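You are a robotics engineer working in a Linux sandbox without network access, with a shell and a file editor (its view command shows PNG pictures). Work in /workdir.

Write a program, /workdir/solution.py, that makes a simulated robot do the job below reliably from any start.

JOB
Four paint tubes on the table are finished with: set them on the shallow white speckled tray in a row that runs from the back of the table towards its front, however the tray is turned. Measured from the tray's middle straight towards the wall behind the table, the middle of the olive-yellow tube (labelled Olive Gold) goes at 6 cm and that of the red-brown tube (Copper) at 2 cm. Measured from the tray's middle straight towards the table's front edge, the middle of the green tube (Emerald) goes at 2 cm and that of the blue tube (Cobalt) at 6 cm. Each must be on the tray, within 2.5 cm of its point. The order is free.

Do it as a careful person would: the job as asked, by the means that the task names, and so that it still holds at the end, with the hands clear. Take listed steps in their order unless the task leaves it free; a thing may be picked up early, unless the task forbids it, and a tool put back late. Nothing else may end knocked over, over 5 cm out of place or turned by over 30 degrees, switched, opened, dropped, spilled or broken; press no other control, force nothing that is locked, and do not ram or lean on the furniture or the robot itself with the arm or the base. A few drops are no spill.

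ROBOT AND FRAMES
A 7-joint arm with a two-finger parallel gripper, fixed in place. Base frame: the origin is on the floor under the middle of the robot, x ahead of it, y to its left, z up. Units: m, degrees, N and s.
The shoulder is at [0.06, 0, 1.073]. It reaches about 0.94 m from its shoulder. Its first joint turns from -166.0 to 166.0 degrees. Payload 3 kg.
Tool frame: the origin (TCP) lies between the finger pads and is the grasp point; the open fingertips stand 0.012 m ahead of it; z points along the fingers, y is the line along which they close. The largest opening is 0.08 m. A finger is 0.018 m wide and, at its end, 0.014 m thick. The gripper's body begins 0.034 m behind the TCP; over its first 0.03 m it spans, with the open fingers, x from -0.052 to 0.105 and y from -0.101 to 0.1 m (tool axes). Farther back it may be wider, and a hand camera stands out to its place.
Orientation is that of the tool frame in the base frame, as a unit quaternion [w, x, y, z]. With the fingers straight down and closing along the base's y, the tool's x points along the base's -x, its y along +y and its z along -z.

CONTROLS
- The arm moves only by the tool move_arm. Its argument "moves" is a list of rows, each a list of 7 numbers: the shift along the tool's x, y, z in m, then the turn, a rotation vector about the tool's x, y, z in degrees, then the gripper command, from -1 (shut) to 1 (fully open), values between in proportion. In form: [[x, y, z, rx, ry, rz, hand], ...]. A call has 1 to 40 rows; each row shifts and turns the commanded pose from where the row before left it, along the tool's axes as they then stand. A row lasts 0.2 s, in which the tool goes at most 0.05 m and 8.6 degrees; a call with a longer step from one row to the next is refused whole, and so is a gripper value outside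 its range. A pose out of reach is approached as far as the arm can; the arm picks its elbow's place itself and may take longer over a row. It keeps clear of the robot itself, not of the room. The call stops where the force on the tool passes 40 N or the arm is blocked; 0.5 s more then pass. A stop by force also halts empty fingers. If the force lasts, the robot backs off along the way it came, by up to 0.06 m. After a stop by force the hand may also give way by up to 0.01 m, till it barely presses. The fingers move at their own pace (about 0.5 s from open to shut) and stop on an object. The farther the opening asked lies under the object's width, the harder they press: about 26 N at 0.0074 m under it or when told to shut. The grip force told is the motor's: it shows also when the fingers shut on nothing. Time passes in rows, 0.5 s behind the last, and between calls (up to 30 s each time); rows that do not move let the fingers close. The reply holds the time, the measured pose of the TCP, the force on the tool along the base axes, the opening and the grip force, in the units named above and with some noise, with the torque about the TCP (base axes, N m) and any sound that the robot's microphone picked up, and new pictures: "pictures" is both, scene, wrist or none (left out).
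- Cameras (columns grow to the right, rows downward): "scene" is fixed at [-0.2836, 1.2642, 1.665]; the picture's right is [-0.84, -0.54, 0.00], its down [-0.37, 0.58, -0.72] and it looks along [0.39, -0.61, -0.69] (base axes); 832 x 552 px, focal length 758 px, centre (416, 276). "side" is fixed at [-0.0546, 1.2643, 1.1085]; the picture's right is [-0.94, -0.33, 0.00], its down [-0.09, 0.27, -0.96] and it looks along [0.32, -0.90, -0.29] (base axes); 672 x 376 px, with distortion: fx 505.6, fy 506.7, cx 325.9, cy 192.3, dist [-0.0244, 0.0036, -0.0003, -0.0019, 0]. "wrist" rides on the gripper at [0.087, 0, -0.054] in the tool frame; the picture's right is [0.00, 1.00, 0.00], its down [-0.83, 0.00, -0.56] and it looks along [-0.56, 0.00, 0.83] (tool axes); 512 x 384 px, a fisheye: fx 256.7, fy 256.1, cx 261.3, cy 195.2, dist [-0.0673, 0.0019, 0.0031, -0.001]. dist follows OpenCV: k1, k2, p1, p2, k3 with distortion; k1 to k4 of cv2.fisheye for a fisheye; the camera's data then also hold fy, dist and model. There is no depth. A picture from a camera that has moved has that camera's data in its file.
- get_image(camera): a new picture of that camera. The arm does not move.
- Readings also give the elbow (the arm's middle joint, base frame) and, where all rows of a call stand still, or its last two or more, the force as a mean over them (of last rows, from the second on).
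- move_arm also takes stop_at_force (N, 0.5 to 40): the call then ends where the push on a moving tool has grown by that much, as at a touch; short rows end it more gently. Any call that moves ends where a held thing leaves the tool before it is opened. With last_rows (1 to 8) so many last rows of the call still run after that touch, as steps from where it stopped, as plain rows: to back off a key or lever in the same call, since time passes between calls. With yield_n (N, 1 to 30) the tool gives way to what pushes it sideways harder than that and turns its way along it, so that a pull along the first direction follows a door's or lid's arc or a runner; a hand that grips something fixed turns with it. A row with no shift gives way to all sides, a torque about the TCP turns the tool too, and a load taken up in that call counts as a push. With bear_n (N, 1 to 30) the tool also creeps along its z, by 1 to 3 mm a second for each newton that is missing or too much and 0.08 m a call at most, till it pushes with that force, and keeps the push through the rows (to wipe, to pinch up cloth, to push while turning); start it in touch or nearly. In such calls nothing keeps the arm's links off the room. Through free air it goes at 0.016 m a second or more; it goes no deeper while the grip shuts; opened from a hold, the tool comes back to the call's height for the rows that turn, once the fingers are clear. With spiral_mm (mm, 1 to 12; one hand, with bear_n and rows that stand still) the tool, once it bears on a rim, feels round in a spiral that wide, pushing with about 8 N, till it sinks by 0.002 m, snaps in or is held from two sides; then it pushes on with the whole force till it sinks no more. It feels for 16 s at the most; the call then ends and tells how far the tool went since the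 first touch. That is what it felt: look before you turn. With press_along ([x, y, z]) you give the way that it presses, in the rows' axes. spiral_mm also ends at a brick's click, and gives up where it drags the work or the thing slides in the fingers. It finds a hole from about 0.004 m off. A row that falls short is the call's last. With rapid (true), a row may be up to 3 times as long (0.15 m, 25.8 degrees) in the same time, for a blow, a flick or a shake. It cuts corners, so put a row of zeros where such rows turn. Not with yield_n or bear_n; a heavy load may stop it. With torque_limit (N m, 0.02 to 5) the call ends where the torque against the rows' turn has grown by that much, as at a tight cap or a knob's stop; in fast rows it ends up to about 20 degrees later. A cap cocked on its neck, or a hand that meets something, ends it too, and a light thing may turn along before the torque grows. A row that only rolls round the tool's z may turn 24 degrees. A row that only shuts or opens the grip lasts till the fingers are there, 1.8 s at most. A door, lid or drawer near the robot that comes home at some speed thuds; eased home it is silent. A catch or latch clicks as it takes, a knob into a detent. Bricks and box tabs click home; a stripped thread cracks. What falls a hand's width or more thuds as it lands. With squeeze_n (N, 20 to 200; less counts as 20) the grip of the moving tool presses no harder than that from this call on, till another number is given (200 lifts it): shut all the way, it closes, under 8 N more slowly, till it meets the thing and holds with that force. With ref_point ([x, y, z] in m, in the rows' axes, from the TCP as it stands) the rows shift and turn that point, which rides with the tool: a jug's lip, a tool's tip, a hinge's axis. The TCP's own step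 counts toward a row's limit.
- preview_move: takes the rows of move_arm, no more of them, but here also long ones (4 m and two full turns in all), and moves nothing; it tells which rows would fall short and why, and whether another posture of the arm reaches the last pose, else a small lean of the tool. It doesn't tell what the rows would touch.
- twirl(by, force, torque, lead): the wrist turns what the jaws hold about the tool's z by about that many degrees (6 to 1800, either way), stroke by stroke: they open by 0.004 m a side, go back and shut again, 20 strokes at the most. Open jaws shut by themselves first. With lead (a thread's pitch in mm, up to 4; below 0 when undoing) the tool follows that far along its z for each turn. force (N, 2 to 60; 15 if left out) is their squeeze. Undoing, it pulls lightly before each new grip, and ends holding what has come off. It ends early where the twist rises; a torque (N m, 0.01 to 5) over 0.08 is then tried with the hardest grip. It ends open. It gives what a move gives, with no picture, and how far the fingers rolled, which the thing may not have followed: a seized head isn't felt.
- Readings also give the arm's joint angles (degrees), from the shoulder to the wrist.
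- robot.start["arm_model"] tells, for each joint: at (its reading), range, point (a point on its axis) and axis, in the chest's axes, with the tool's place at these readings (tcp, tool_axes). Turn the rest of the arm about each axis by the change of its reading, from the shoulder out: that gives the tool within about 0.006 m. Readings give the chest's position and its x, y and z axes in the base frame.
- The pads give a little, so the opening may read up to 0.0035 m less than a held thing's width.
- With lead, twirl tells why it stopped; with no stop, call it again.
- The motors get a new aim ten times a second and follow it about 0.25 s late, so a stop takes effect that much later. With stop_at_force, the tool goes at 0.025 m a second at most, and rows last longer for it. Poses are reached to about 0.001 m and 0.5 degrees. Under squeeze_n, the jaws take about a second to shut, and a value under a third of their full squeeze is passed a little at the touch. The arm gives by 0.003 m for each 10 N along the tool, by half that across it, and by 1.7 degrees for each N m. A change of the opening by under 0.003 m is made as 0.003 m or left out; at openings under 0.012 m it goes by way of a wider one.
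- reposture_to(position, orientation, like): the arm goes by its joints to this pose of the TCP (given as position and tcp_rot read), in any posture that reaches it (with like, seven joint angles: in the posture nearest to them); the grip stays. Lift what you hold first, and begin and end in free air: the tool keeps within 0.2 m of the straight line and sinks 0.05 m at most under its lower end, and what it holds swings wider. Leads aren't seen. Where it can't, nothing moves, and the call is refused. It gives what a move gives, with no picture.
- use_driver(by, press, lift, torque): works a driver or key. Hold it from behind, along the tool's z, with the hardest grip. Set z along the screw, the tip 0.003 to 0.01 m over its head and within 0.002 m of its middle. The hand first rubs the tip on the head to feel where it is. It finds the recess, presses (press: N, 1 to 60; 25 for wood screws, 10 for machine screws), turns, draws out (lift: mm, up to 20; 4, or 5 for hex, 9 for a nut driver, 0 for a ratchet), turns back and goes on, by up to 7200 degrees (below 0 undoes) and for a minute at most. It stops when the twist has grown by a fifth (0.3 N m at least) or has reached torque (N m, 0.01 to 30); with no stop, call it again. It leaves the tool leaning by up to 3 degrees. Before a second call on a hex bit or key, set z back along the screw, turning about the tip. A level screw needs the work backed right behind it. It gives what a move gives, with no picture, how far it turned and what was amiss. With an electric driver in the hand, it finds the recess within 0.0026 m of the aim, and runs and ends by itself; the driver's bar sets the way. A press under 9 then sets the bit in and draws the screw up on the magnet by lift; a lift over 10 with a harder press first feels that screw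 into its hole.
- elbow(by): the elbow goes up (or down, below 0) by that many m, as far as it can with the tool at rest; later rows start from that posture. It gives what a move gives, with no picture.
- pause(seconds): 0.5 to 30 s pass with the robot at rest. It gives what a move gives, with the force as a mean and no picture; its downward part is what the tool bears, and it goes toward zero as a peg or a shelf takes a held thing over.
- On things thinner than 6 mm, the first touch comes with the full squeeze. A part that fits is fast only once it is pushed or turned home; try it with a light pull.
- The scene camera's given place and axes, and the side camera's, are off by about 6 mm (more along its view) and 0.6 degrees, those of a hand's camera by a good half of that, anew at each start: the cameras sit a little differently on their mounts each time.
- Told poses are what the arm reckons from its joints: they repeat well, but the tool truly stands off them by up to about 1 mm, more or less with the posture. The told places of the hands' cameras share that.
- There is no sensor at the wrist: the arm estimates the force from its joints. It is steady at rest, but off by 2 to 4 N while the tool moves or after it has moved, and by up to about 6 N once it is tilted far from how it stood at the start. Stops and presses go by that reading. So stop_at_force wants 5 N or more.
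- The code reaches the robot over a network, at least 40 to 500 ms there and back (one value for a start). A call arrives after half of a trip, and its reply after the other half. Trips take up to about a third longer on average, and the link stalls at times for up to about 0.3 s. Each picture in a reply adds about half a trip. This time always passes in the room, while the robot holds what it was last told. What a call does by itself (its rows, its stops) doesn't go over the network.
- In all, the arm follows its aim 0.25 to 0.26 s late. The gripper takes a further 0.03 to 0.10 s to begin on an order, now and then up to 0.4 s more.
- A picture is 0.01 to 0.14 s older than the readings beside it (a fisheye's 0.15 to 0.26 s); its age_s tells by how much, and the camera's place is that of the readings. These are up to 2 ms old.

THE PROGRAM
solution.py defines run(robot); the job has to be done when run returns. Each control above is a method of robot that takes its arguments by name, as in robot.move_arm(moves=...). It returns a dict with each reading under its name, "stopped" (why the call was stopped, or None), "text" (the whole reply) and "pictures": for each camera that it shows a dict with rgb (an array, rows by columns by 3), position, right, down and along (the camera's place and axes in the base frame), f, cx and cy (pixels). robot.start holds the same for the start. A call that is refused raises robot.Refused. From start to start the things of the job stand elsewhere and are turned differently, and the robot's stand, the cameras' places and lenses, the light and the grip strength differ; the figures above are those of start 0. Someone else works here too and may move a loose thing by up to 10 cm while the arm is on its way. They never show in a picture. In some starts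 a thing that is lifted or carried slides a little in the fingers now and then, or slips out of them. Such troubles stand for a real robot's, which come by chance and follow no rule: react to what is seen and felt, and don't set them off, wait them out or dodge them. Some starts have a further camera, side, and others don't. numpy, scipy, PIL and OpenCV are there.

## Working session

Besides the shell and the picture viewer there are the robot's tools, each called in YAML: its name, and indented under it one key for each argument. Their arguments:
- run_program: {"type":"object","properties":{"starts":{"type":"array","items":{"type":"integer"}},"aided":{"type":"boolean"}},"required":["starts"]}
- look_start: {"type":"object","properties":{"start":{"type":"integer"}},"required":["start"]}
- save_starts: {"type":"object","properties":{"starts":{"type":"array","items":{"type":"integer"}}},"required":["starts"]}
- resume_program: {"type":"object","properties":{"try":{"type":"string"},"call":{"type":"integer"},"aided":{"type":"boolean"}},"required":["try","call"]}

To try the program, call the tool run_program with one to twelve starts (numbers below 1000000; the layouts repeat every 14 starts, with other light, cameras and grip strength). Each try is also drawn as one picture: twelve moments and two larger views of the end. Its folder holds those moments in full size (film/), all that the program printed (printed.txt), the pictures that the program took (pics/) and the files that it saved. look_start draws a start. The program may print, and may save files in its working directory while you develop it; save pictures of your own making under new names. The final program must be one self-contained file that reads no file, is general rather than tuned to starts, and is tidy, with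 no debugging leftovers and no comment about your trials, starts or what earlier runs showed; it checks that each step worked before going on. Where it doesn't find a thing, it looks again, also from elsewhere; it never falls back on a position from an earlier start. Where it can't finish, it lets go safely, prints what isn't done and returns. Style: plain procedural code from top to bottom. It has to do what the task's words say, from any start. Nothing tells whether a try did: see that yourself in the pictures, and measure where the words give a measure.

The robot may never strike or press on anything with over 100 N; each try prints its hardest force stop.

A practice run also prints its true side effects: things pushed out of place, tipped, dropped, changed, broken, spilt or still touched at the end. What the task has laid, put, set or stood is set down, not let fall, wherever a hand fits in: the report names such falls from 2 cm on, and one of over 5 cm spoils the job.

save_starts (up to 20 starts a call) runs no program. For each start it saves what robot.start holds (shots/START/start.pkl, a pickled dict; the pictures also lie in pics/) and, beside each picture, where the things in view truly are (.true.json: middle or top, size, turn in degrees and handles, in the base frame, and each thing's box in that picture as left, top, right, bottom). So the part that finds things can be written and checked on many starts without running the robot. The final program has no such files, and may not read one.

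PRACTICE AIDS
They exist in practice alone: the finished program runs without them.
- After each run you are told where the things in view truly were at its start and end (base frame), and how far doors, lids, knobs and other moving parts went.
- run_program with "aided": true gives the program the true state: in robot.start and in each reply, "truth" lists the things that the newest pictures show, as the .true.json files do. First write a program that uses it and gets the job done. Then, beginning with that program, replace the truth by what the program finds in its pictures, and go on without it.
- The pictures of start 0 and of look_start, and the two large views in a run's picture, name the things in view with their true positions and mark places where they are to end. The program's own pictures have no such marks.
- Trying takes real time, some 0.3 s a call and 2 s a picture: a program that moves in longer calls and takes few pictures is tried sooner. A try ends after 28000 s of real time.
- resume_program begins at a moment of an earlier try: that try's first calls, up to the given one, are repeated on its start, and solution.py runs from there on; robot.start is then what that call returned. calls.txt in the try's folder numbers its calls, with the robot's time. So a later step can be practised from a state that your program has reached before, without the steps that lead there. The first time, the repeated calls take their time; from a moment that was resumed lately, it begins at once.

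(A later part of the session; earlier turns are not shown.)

View /workdir/dev/a.png

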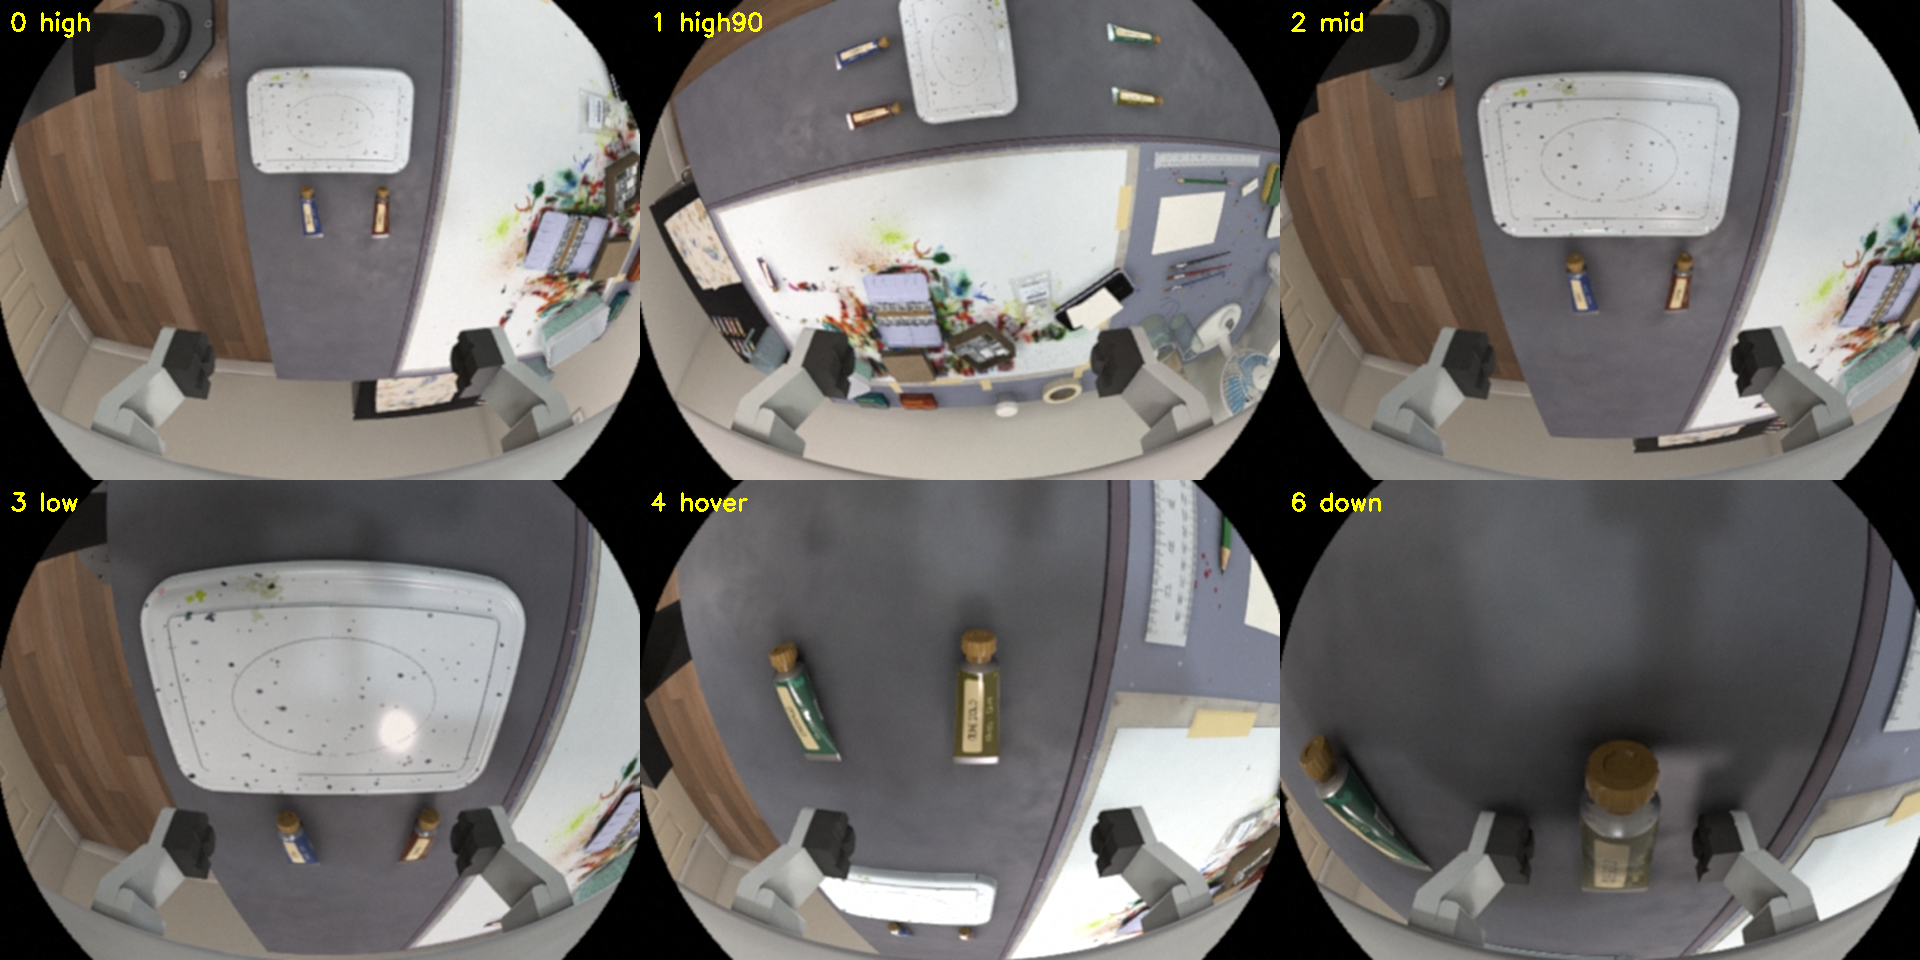

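View /workdir/dev/b.png

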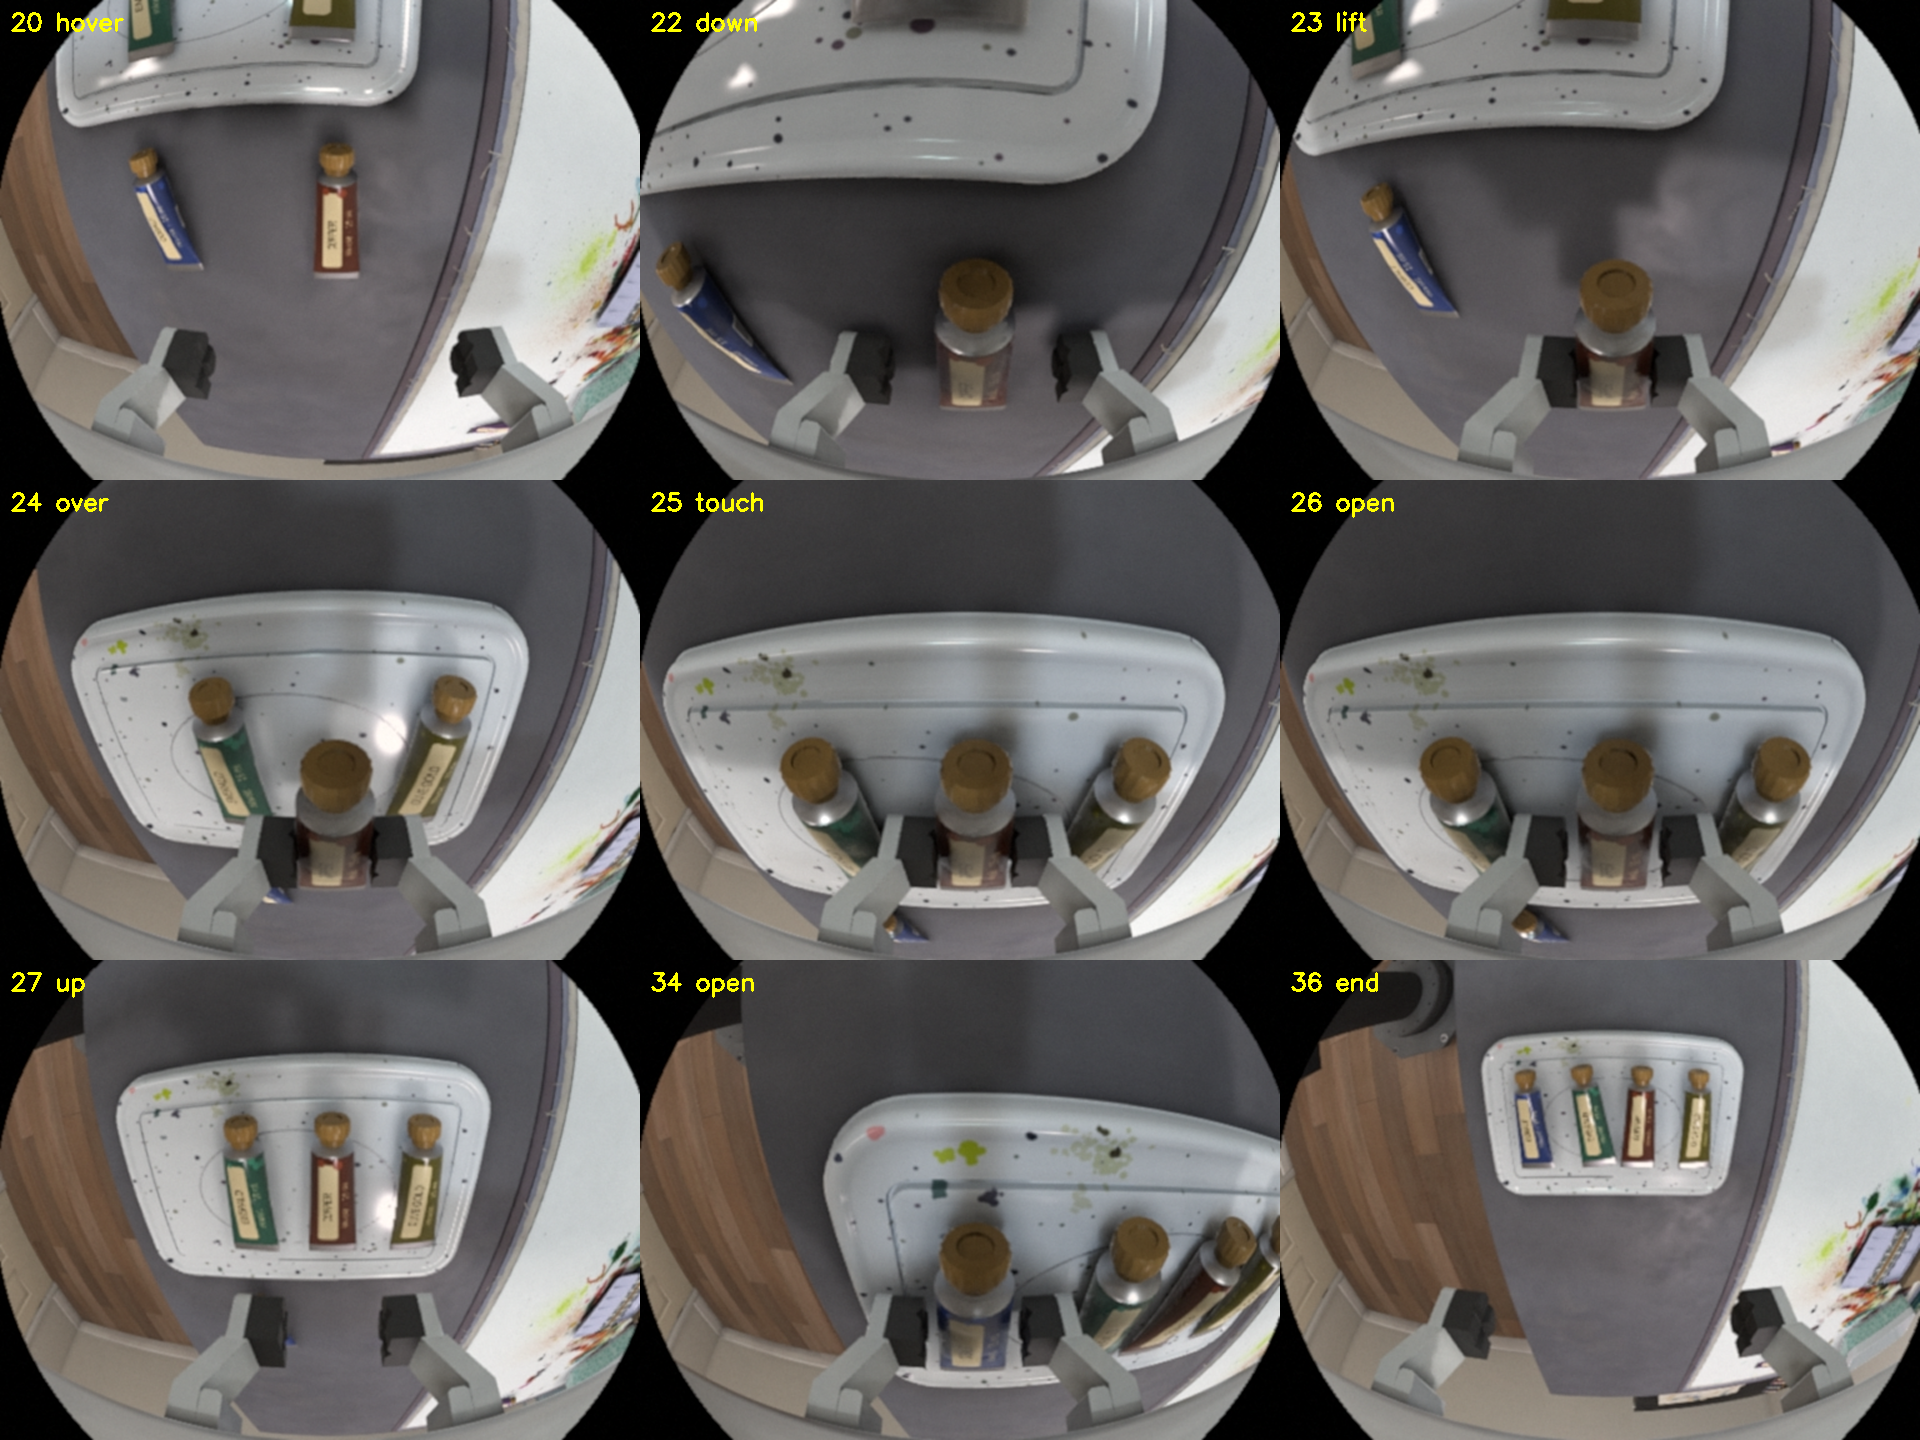

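save_starts:
  starts: [20,21,22,23,24,25,26,27,28,29,30,31,32,33,34,35,36,37,38,39]

```text
shots/20: start.pkl, pics/000_scene.true.json, pics/000_wrist.true.json, pics/000_side.true.json
shots/21: start.pkl, pics/000_scene.true.json, pics/000_wrist.true.json, pics/000_side.true.json
shots/22: start.pkl, pics/000_scene.true.json, pics/000_wrist.true.json, pics/000_side.true.json
shots/23: start.pkl, pics/000_scene.true.json, pics/000_wrist.true.json, pics/000_side.true.json
shots/24: start.pkl, pics/000_scene.true.json, pics/000_wrist.true.json, pics/000_side.true.json
shots/25: start.pkl, pics/000_scene.true.json, pics/000_wrist.true.json, pics/000_side.true.json
shots/26: start.pkl, pics/000_scene.true.json, pics/000_wrist.true.json, pics/000_side.true.json
shots/27: start.pkl, pics/000_scene.true.json, pics/000_wrist.true.json, pics/000_side.true.json
shots/28: start.pkl, pics/000_scene.true.json, pics/000_wrist.true.json, pics/000_side.true.json
shots/29: start.pkl, pics/000_scene.true.json, pics/000_wrist.true.json, pics/000_side.true.json
shots/30: start.pkl, pics/000_scene.true.json, pics/000_wrist.true.json, pics/000_side.true.json
shots/31: start.pkl, pics/000_scene.true.json, pics/000_wrist.true.json, pics/000_side.true.json
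shots/32: start.pkl, pics/000_scene.true.json, pics/000_wrist.true.json, pics/000_side.true.json
shots/33: start.pkl, pics/000_scene.true.json, pics/000_wrist.true.json, pics/000_side.true.json
shots/34: start.pkl, pics/000_scene.true.json, pics/000_wrist.true.json, pics/000_side.true.json
shots/35: start.pkl, pics/000_scene.true.json, pics/000_wrist.true.json, pics/000_side.true.json
shots/36: start.pkl, pics/000_scene.true.json, pics/000_wrist.true.json, pics/000_side.true.json
shots/37: start.pkl, pics/000_scene.true.json, pics/000_wrist.true.json, pics/000_side.true.json
shots/38: start.pkl, pics/000_scene.true.json, pics/000_wrist.true.json, pics/000_side.true.json
shots/39: start.pkl, pics/000_scene.true.json, pics/000_wrist.true.json, pics/000_side.true.json
```

save_starts:
  starts: [40,41,42,43,44,45,46,47,48,49,50,51,52,53,54,55,56,57,58,59]

```text
shots/40: start.pkl, pics/000_scene.true.json, pics/000_wrist.true.json, pics/000_side.true.json
shots/41: start.pkl, pics/000_scene.true.json, pics/000_wrist.true.json, pics/000_side.true.json
shots/42: start.pkl, pics/000_scene.true.json, pics/000_wrist.true.json, pics/000_side.true.json
shots/43: start.pkl, pics/000_scene.true.json, pics/000_wrist.true.json, pics/000_side.true.json
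shots/44: start.pkl, pics/000_scene.true.json, pics/000_wrist.true.json, pics/000_side.true.json
shots/45: start.pkl, pics/000_scene.true.json, pics/000_wrist.true.json, pics/000_side.true.json
shots/46: start.pkl, pics/000_scene.true.json, pics/000_wrist.true.json, pics/000_side.true.json
shots/47: start.pkl, pics/000_scene.true.json, pics/000_wrist.true.json, pics/000_side.true.json
shots/48: start.pkl, pics/000_scene.true.json, pics/000_wrist.true.json, pics/000_side.true.json
shots/49: start.pkl, pics/000_scene.true.json, pics/000_wrist.true.json, pics/000_side.true.json
shots/50: start.pkl, pics/000_scene.true.json, pics/000_wrist.true.json, pics/000_side.true.json
shots/51: start.pkl, pics/000_scene.true.json, pics/000_wrist.true.json, pics/000_side.true.json
shots/52: start.pkl, pics/000_scene.true.json, pics/000_wrist.true.json, pics/000_side.true.json
shots/53: start.pkl, pics/000_scene.true.json, pics/000_wrist.true.json, pics/000_side.true.json
shots/54: start.pkl, pics/000_scene.true.json, pics/000_wrist.true.json, pics/000_side.true.json
shots/55: start.pkl, pics/000_scene.true.json, pics/000_wrist.true.json, pics/000_side.true.json
shots/56: start.pkl, pics/000_scene.true.json, pics/000_wrist.true.json, pics/000_side.true.json
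shots/57: start.pkl, pics/000_scene.true.json, pics/000_wrist.true.json, pics/000_side.true.json
shots/58: start.pkl, pics/000_scene.true.json, pics/000_wrist.true.json, pics/000_side.true.json
shots/59: start.pkl, pics/000_scene.true.json, pics/000_wrist.true.json, pics/000_side.true.json
```

save_starts:
  starts: [60,61,62,63,64,65,66,67,68,69,70,71,72,73,74,75,76,77,78,79]

```text
shots/60: start.pkl, pics/000_scene.true.json, pics/000_wrist.true.json, pics/000_side.true.json
shots/61: start.pkl, pics/000_scene.true.json, pics/000_wrist.true.json, pics/000_side.true.json
shots/62: start.pkl, pics/000_scene.true.json, pics/000_wrist.true.json, pics/000_side.true.json
shots/63: start.pkl, pics/000_scene.true.json, pics/000_wrist.true.json, pics/000_side.true.json
shots/64: start.pkl, pics/000_scene.true.json, pics/000_wrist.true.json, pics/000_side.true.json
shots/65: start.pkl, pics/000_scene.true.json, pics/000_wrist.true.json, pics/000_side.true.json
shots/66: start.pkl, pics/000_scene.true.json, pics/000_wrist.true.json, pics/000_side.true.json
shots/67: start.pkl, pics/000_scene.true.json, pics/000_wrist.true.json, pics/000_side.true.json
shots/68: start.pkl, pics/000_scene.true.json, pics/000_wrist.true.json, pics/000_side.true.json
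shots/69: start.pkl, pics/000_scene.true.json, pics/000_wrist.true.json, pics/000_side.true.json
shots/70: start.pkl, pics/000_scene.true.json, pics/000_wrist.true.json, pics/000_side.true.json
shots/71: start.pkl, pics/000_scene.true.json, pics/000_wrist.true.json, pics/000_side.true.json
shots/72: start.pkl, pics/000_scene.true.json, pics/000_wrist.true.json, pics/000_side.true.json
shots/73: start.pkl, pics/000_scene.true.json, pics/000_wrist.true.json, pics/000_side.true.json
shots/74: start.pkl, pics/000_scene.true.json, pics/000_wrist.true.json, pics/000_side.true.json
shots/75: start.pkl, pics/000_scene.true.json, pics/000_wrist.true.json, pics/000_side.true.json
shots/76: start.pkl, pics/000_scene.true.json, pics/000_wrist.true.json, pics/000_side.true.json
shots/77: start.pkl, pics/000_scene.true.json, pics/000_wrist.true.json, pics/000_side.true.json
shots/78: start.pkl, pics/000_scene.true.json, pics/000_wrist.true.json, pics/000_side.true.json
shots/79: start.pkl, pics/000_scene.true.json, pics/000_wrist.true.json, pics/000_side.true.json
```

```bash
cd /workdir && cat > dev/geo.py <<'EOF'
import numpy as np, cv2, pickle, json, glob
def project(pic, pts):
    v = pts - pic['position']
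    x, y, z = v @ pic['right'], v @ pic['down'], v @ pic['along']
    k = pic.get('dist')
    if pic.get('model') == 'fisheye':
        r = np.hypot(x, y) + 1e-9
        t = np.arctan2(r, z)
        s = t * (1 + k[0]*t**2 + k[1]*t**4 + k[2]*t**6 + k[3]*t**8) / r
        a, b = x*s, y*s
        ok = t < 1.05
    else:
        ok = z > 0.05
        z = np.maximum(z, 0.05)
        a, b = x/z, y/z
        if k is not None:
            q = a*a + b*b
            ok &= q < 1.5
            g = 1 + k[0]*q + k[1]*q*q + k[4]*q**3
            a, b = a*g + 2*k[2]*a*b + k[3]*(q+2*a*a), b*g + k[2]*(q+2*b*b) + 2*k[3]*a*b
    return pic['f']*a + pic['cx'], pic.get('fy', pic['f'])*b + pic['cy'], ok
def top(pic, c, half, res, z, yaw=0):
    gx = np.arange(-half[0], half[0], res); gy = np.arange(-half[1], half[1], res)
    X, Y = np.meshgrid(gx, -gy)
    ca, sa = np.cos(np.radians(yaw)), np.sin(np.radians(yaw))
    P = np.dstack([c[0]+ca*X-sa*Y, c[1]+sa*X+ca*Y, np.full(X.shape, z)])
    u, v, ok = project(pic, P)
    im = cv2.remap(pic['rgb'], u.astype('f4'), v.astype('f4'), cv2.INTER_LINEAR)
    im[~ok] = 0
    return im
def load(s):
    d = pickle.load(open(f'/workdir/shots/{s}/start.pkl', 'rb'))
    th = {}
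    for f in glob.glob(f'/workdir/shots/{s}/pics/*.true.json'):
        for t in json.load(open(f))['things']:
            th[(t['name'], tuple(t['centre']))] = t
    return d, list(th.values())
EOF
python3 -c "
import sys; sys.path.insert(0,'dev')
from geo import *
ims=[]
for s in range(0,60):
    d,th=load(s)
    tr=[t for t in th if 'lid' in t['name'] and 'wipes' in t['name']][0]
    tubes=[t for t in th if t['name']=='paint tube']
    if len(tubes)!=4 or len(d['pictures'])!=3: print(s,len(tubes),list(d['pictures']))
    c=np.mean([t['centre'] for t in tubes],0)
    im=top(d['pictures']['scene'],c,(0.28,0.15),0.0015,0.772,tr['yaw'])[:,:,::-1].copy()
    cv2.putText(im,str(s),(5,15),0,0.5,(0,255,255),1)
    ims.append(im)
cv2.imwrite('dev/a.png',np.vstack([np.hstack(ims[i:i+5]) for i in range(20,60,5)]))
"
```

```text
(no output)
```

View /workdir/dev/a.png

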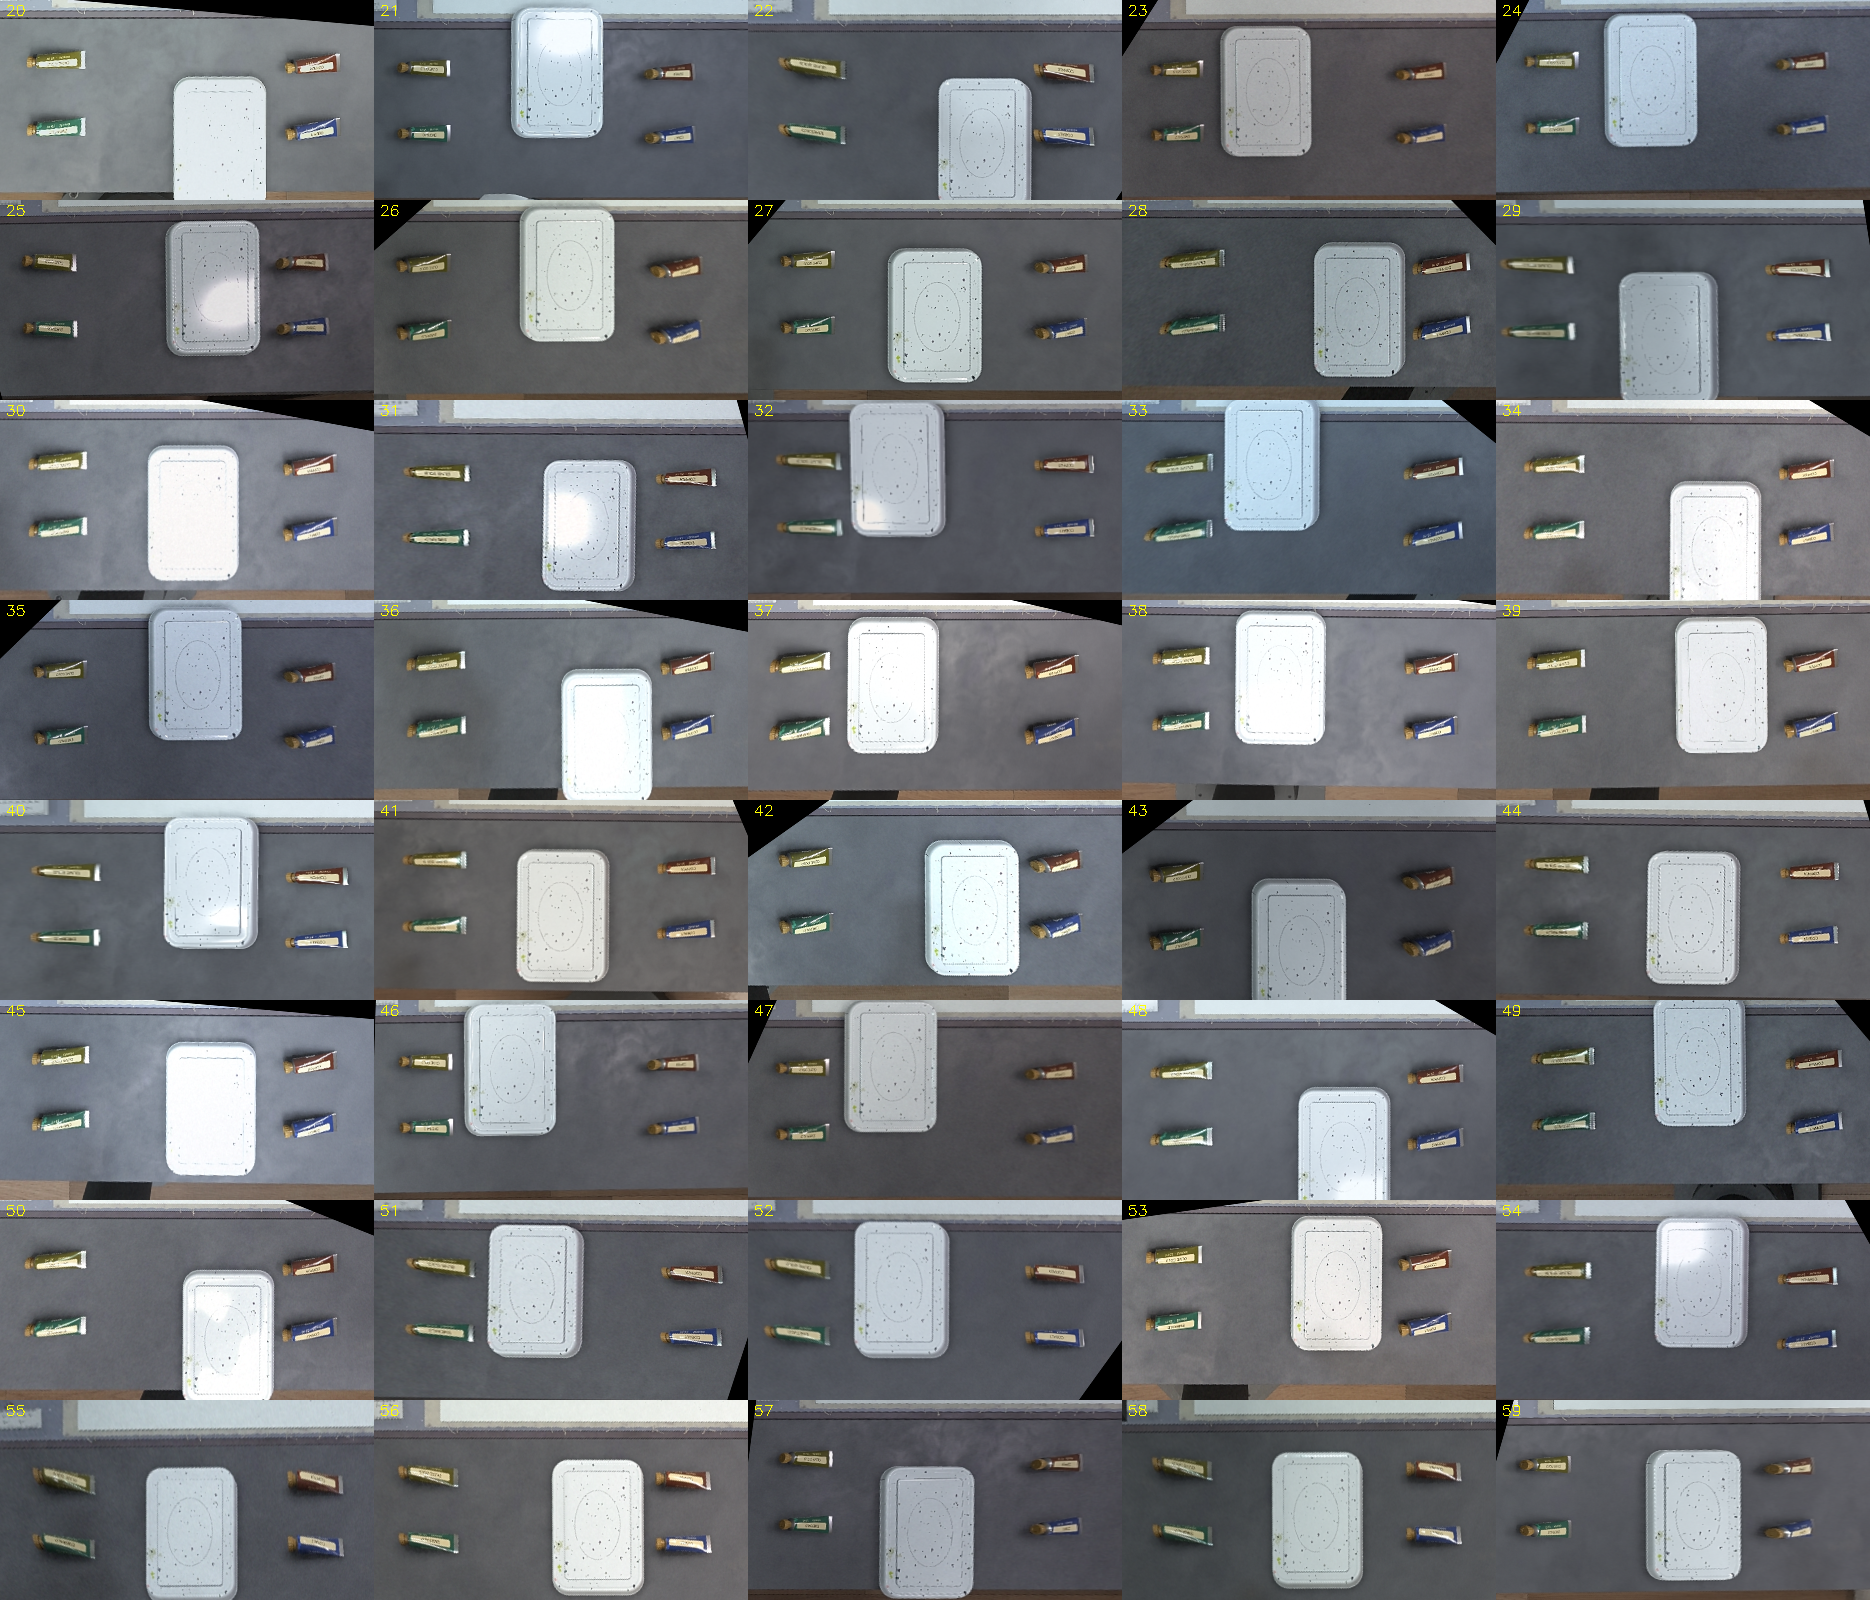

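```bash
cd /workdir && cat > solution.py <<'EOF'
import numpy as np, pickle
from scipy.spatial.transform import Rotation as Rot

def tool_rot(yaw):
    return Rot.from_euler('z', yaw, degrees=True) * Rot.from_quat([0, 1, 0, 0])
def unit(a):
    return np.array([np.cos(np.radians(a)), np.sin(np.radians(a))])

def run(robot):
    S = {'r': robot.start, 'tubes': [], 'tray': None}
    log = []
    def keep(r, tag):
        S['r'] = r
        if r['stopped'] and 'changed by as much' not in r['stopped']:
            print('STOP', tag, r['time'], r['position'], r['gripper_width'], r['stopped'], r['text'][-200:])
        if r.get('pictures'):
            log.append((tag, r))
            for t in r['truth']:
                if 'wipes' in t['name']:
                    if S['tray'] and np.linalg.norm(np.subtract(t['centre'], S['tray']['centre'])) > 0.004:
                        print('TRAY MOVED', tag, r['time'], S['tray']['centre'], t['centre'], t['yaw'], r['position'])
                    S['tray'] = t
        return r
    def go(p, yaw, hand, step=0.04, tag='', **kw):
        r = S['r']
        q = r['tcp_rot']
        R0 = Rot.from_quat([q[1], q[2], q[3], q[0]])
        d = np.array(p) - np.array(r['position'])
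        rv = (R0.inv() * tool_rot(yaw)).as_rotvec()
        n = int(max(1, np.ceil(np.linalg.norm(d) / step), np.ceil(np.degrees(np.linalg.norm(rv)) / 8)))
        rows = []
        for i in range(n):
            Ri = R0 * Rot.from_rotvec(rv * i / n)
            rows.append([*map(float, Ri.inv().apply(d / n)), *map(float, np.degrees(rv / n)), hand])
        r = keep(robot.move_arm(moves=rows, **kw), tag)
        if not r['stopped'] and np.linalg.norm(np.subtract(r['position'], p)) > 0.004:
            print('SHORT', tag, np.round(p, 3), r['position'], r['joint angles'])
        return r
    keep(robot.start, 'start')
    ty = S['tray']['yaw']
    ex, ey = unit(ty), unit(ty + 90)
    tubes = [t for t in robot.start['truth'] if t['name'] == 'paint tube']
    tubes = sorted(tubes, key=lambda t: (round(np.dot(t['centre'][:2], ex), 1), -np.dot(t['centre'][:2], ey)))
    c = np.array(S['tray']['centre'][:2])
    go([*(c + 0.08 * ex), 0.98], ty, 1, tag='survey', pictures='both')
    done = []
    for k, off in ((0, 0.0645), (2, 0.0215), (1, -0.0215), (3, -0.0645)):
        t = tubes[k]
        for attempt in range(4):
            for look in range(3):
                yaw = (t['yaw'] - 90 - ty + 90) % 180 - 90 + ty
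                g = np.array(t['centre'][:2]) - 0.012 * unit(yaw)
                r = go([*g, 0.86], yaw, 1, tag=f'hover{k}', pictures='wrist')
                others = [u['centre'] for j, u in enumerate(tubes) if j != k]
                cand = [u for u in r['truth'] if u['name'] == 'paint tube' and min(np.linalg.norm(np.subtract(u['centre'], o)) for o in others) > 0.012]
                if not cand:
                    r = go([*g, 1.0], yaw, 1, tag=f'lost{k}', pictures='both')
                    cand = [u for u in r['truth'] if u['name'] == 'paint tube' and min(np.linalg.norm(np.subtract(u['centre'], o)) for o in others) > 0.012]
                u = min(cand, key=lambda u: np.linalg.norm(np.subtract(u['centre'], t['centre'])))
                moved = np.linalg.norm(np.subtract(u['centre'], t['centre'])) > 0.003
                if moved: print('TUBE MOVED', k, r['time'], t['centre'], t['yaw'], u['centre'], u['yaw'], u['tilt'])
                t = tubes[k] = u
                if not moved: break
            z = t['centre'][2] + 0.0075
            go([*g, z + 0.03], yaw, 0.2, tag='near')
            go([*g, z], yaw, 0.2, step=0.01, tag='down', stop_at_force=8)
            r = keep(robot.move_arm(moves=[[0]*6 + [-1]] * 2, squeeze_n=20), 'grip')
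            w = r['gripper_width']
            if w < 0.012:
                print('MISSED', k, w); go([*g, 0.86], yaw, 1); continue
            r = go([*g, 0.818], yaw, -1, step=0.02, tag='lift')
            for look in range(3):
                if r['stopped'] or r['gripper_width'] < 0.012: break
                c = np.array(S['tray']['centre'][:2])
                goal = c + off * ey - 0.012 * ex
                r = go([*goal, 0.818], ty, -1, tag=f'over{k}', pictures='wrist')
                if np.linalg.norm(c - S['tray']['centre'][:2]) < 0.003: break
            if r['stopped'] or r['gripper_width'] < 0.012:
                print('SLIPPED', k, r['position'], r['gripper_width'])
                t = tubes[k] = dict(t, centre=[*r['position'][:2], 0.767]); go([*r['position'][:2], 0.86], ty, 1); continue
            held = [u for u in r['truth'] if u['name'] == 'paint tube' and u['centre'][2] > 0.79]
            print('held', k, w, r['gripper_width'], [(np.round(np.subtract(u['centre'], r['position']), 3).tolist(), u['yaw'], u['tilt']) for u in held])
            go([*goal, 0.797], ty, -1, step=0.02, tag='lower')
            r = go([*goal, 0.776], ty, -1, step=0.002, tag='touch', stop_at_force=6)
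            h = (r['gripper_width'] + 0.005) / 0.04 - 1
            keep(robot.move_arm(moves=[[0]*6 + [h]] * 2), 'open')
            r = go([*goal, 0.87], ty, h, step=0.02, tag=f'up{k}', pictures='wrist')
            tubes[k] = min([u for u in r['truth'] if u['name'] == 'paint tube'], key=lambda u: np.linalg.norm(goal - u['centre'][:2]))
            break
    go([*(c + 0.03 * ex), 0.93], ty, 1, tag='end', pictures='both')
    pickle.dump(log, open('log.pkl', 'wb'))
EOF
```

```text
(no output)
```

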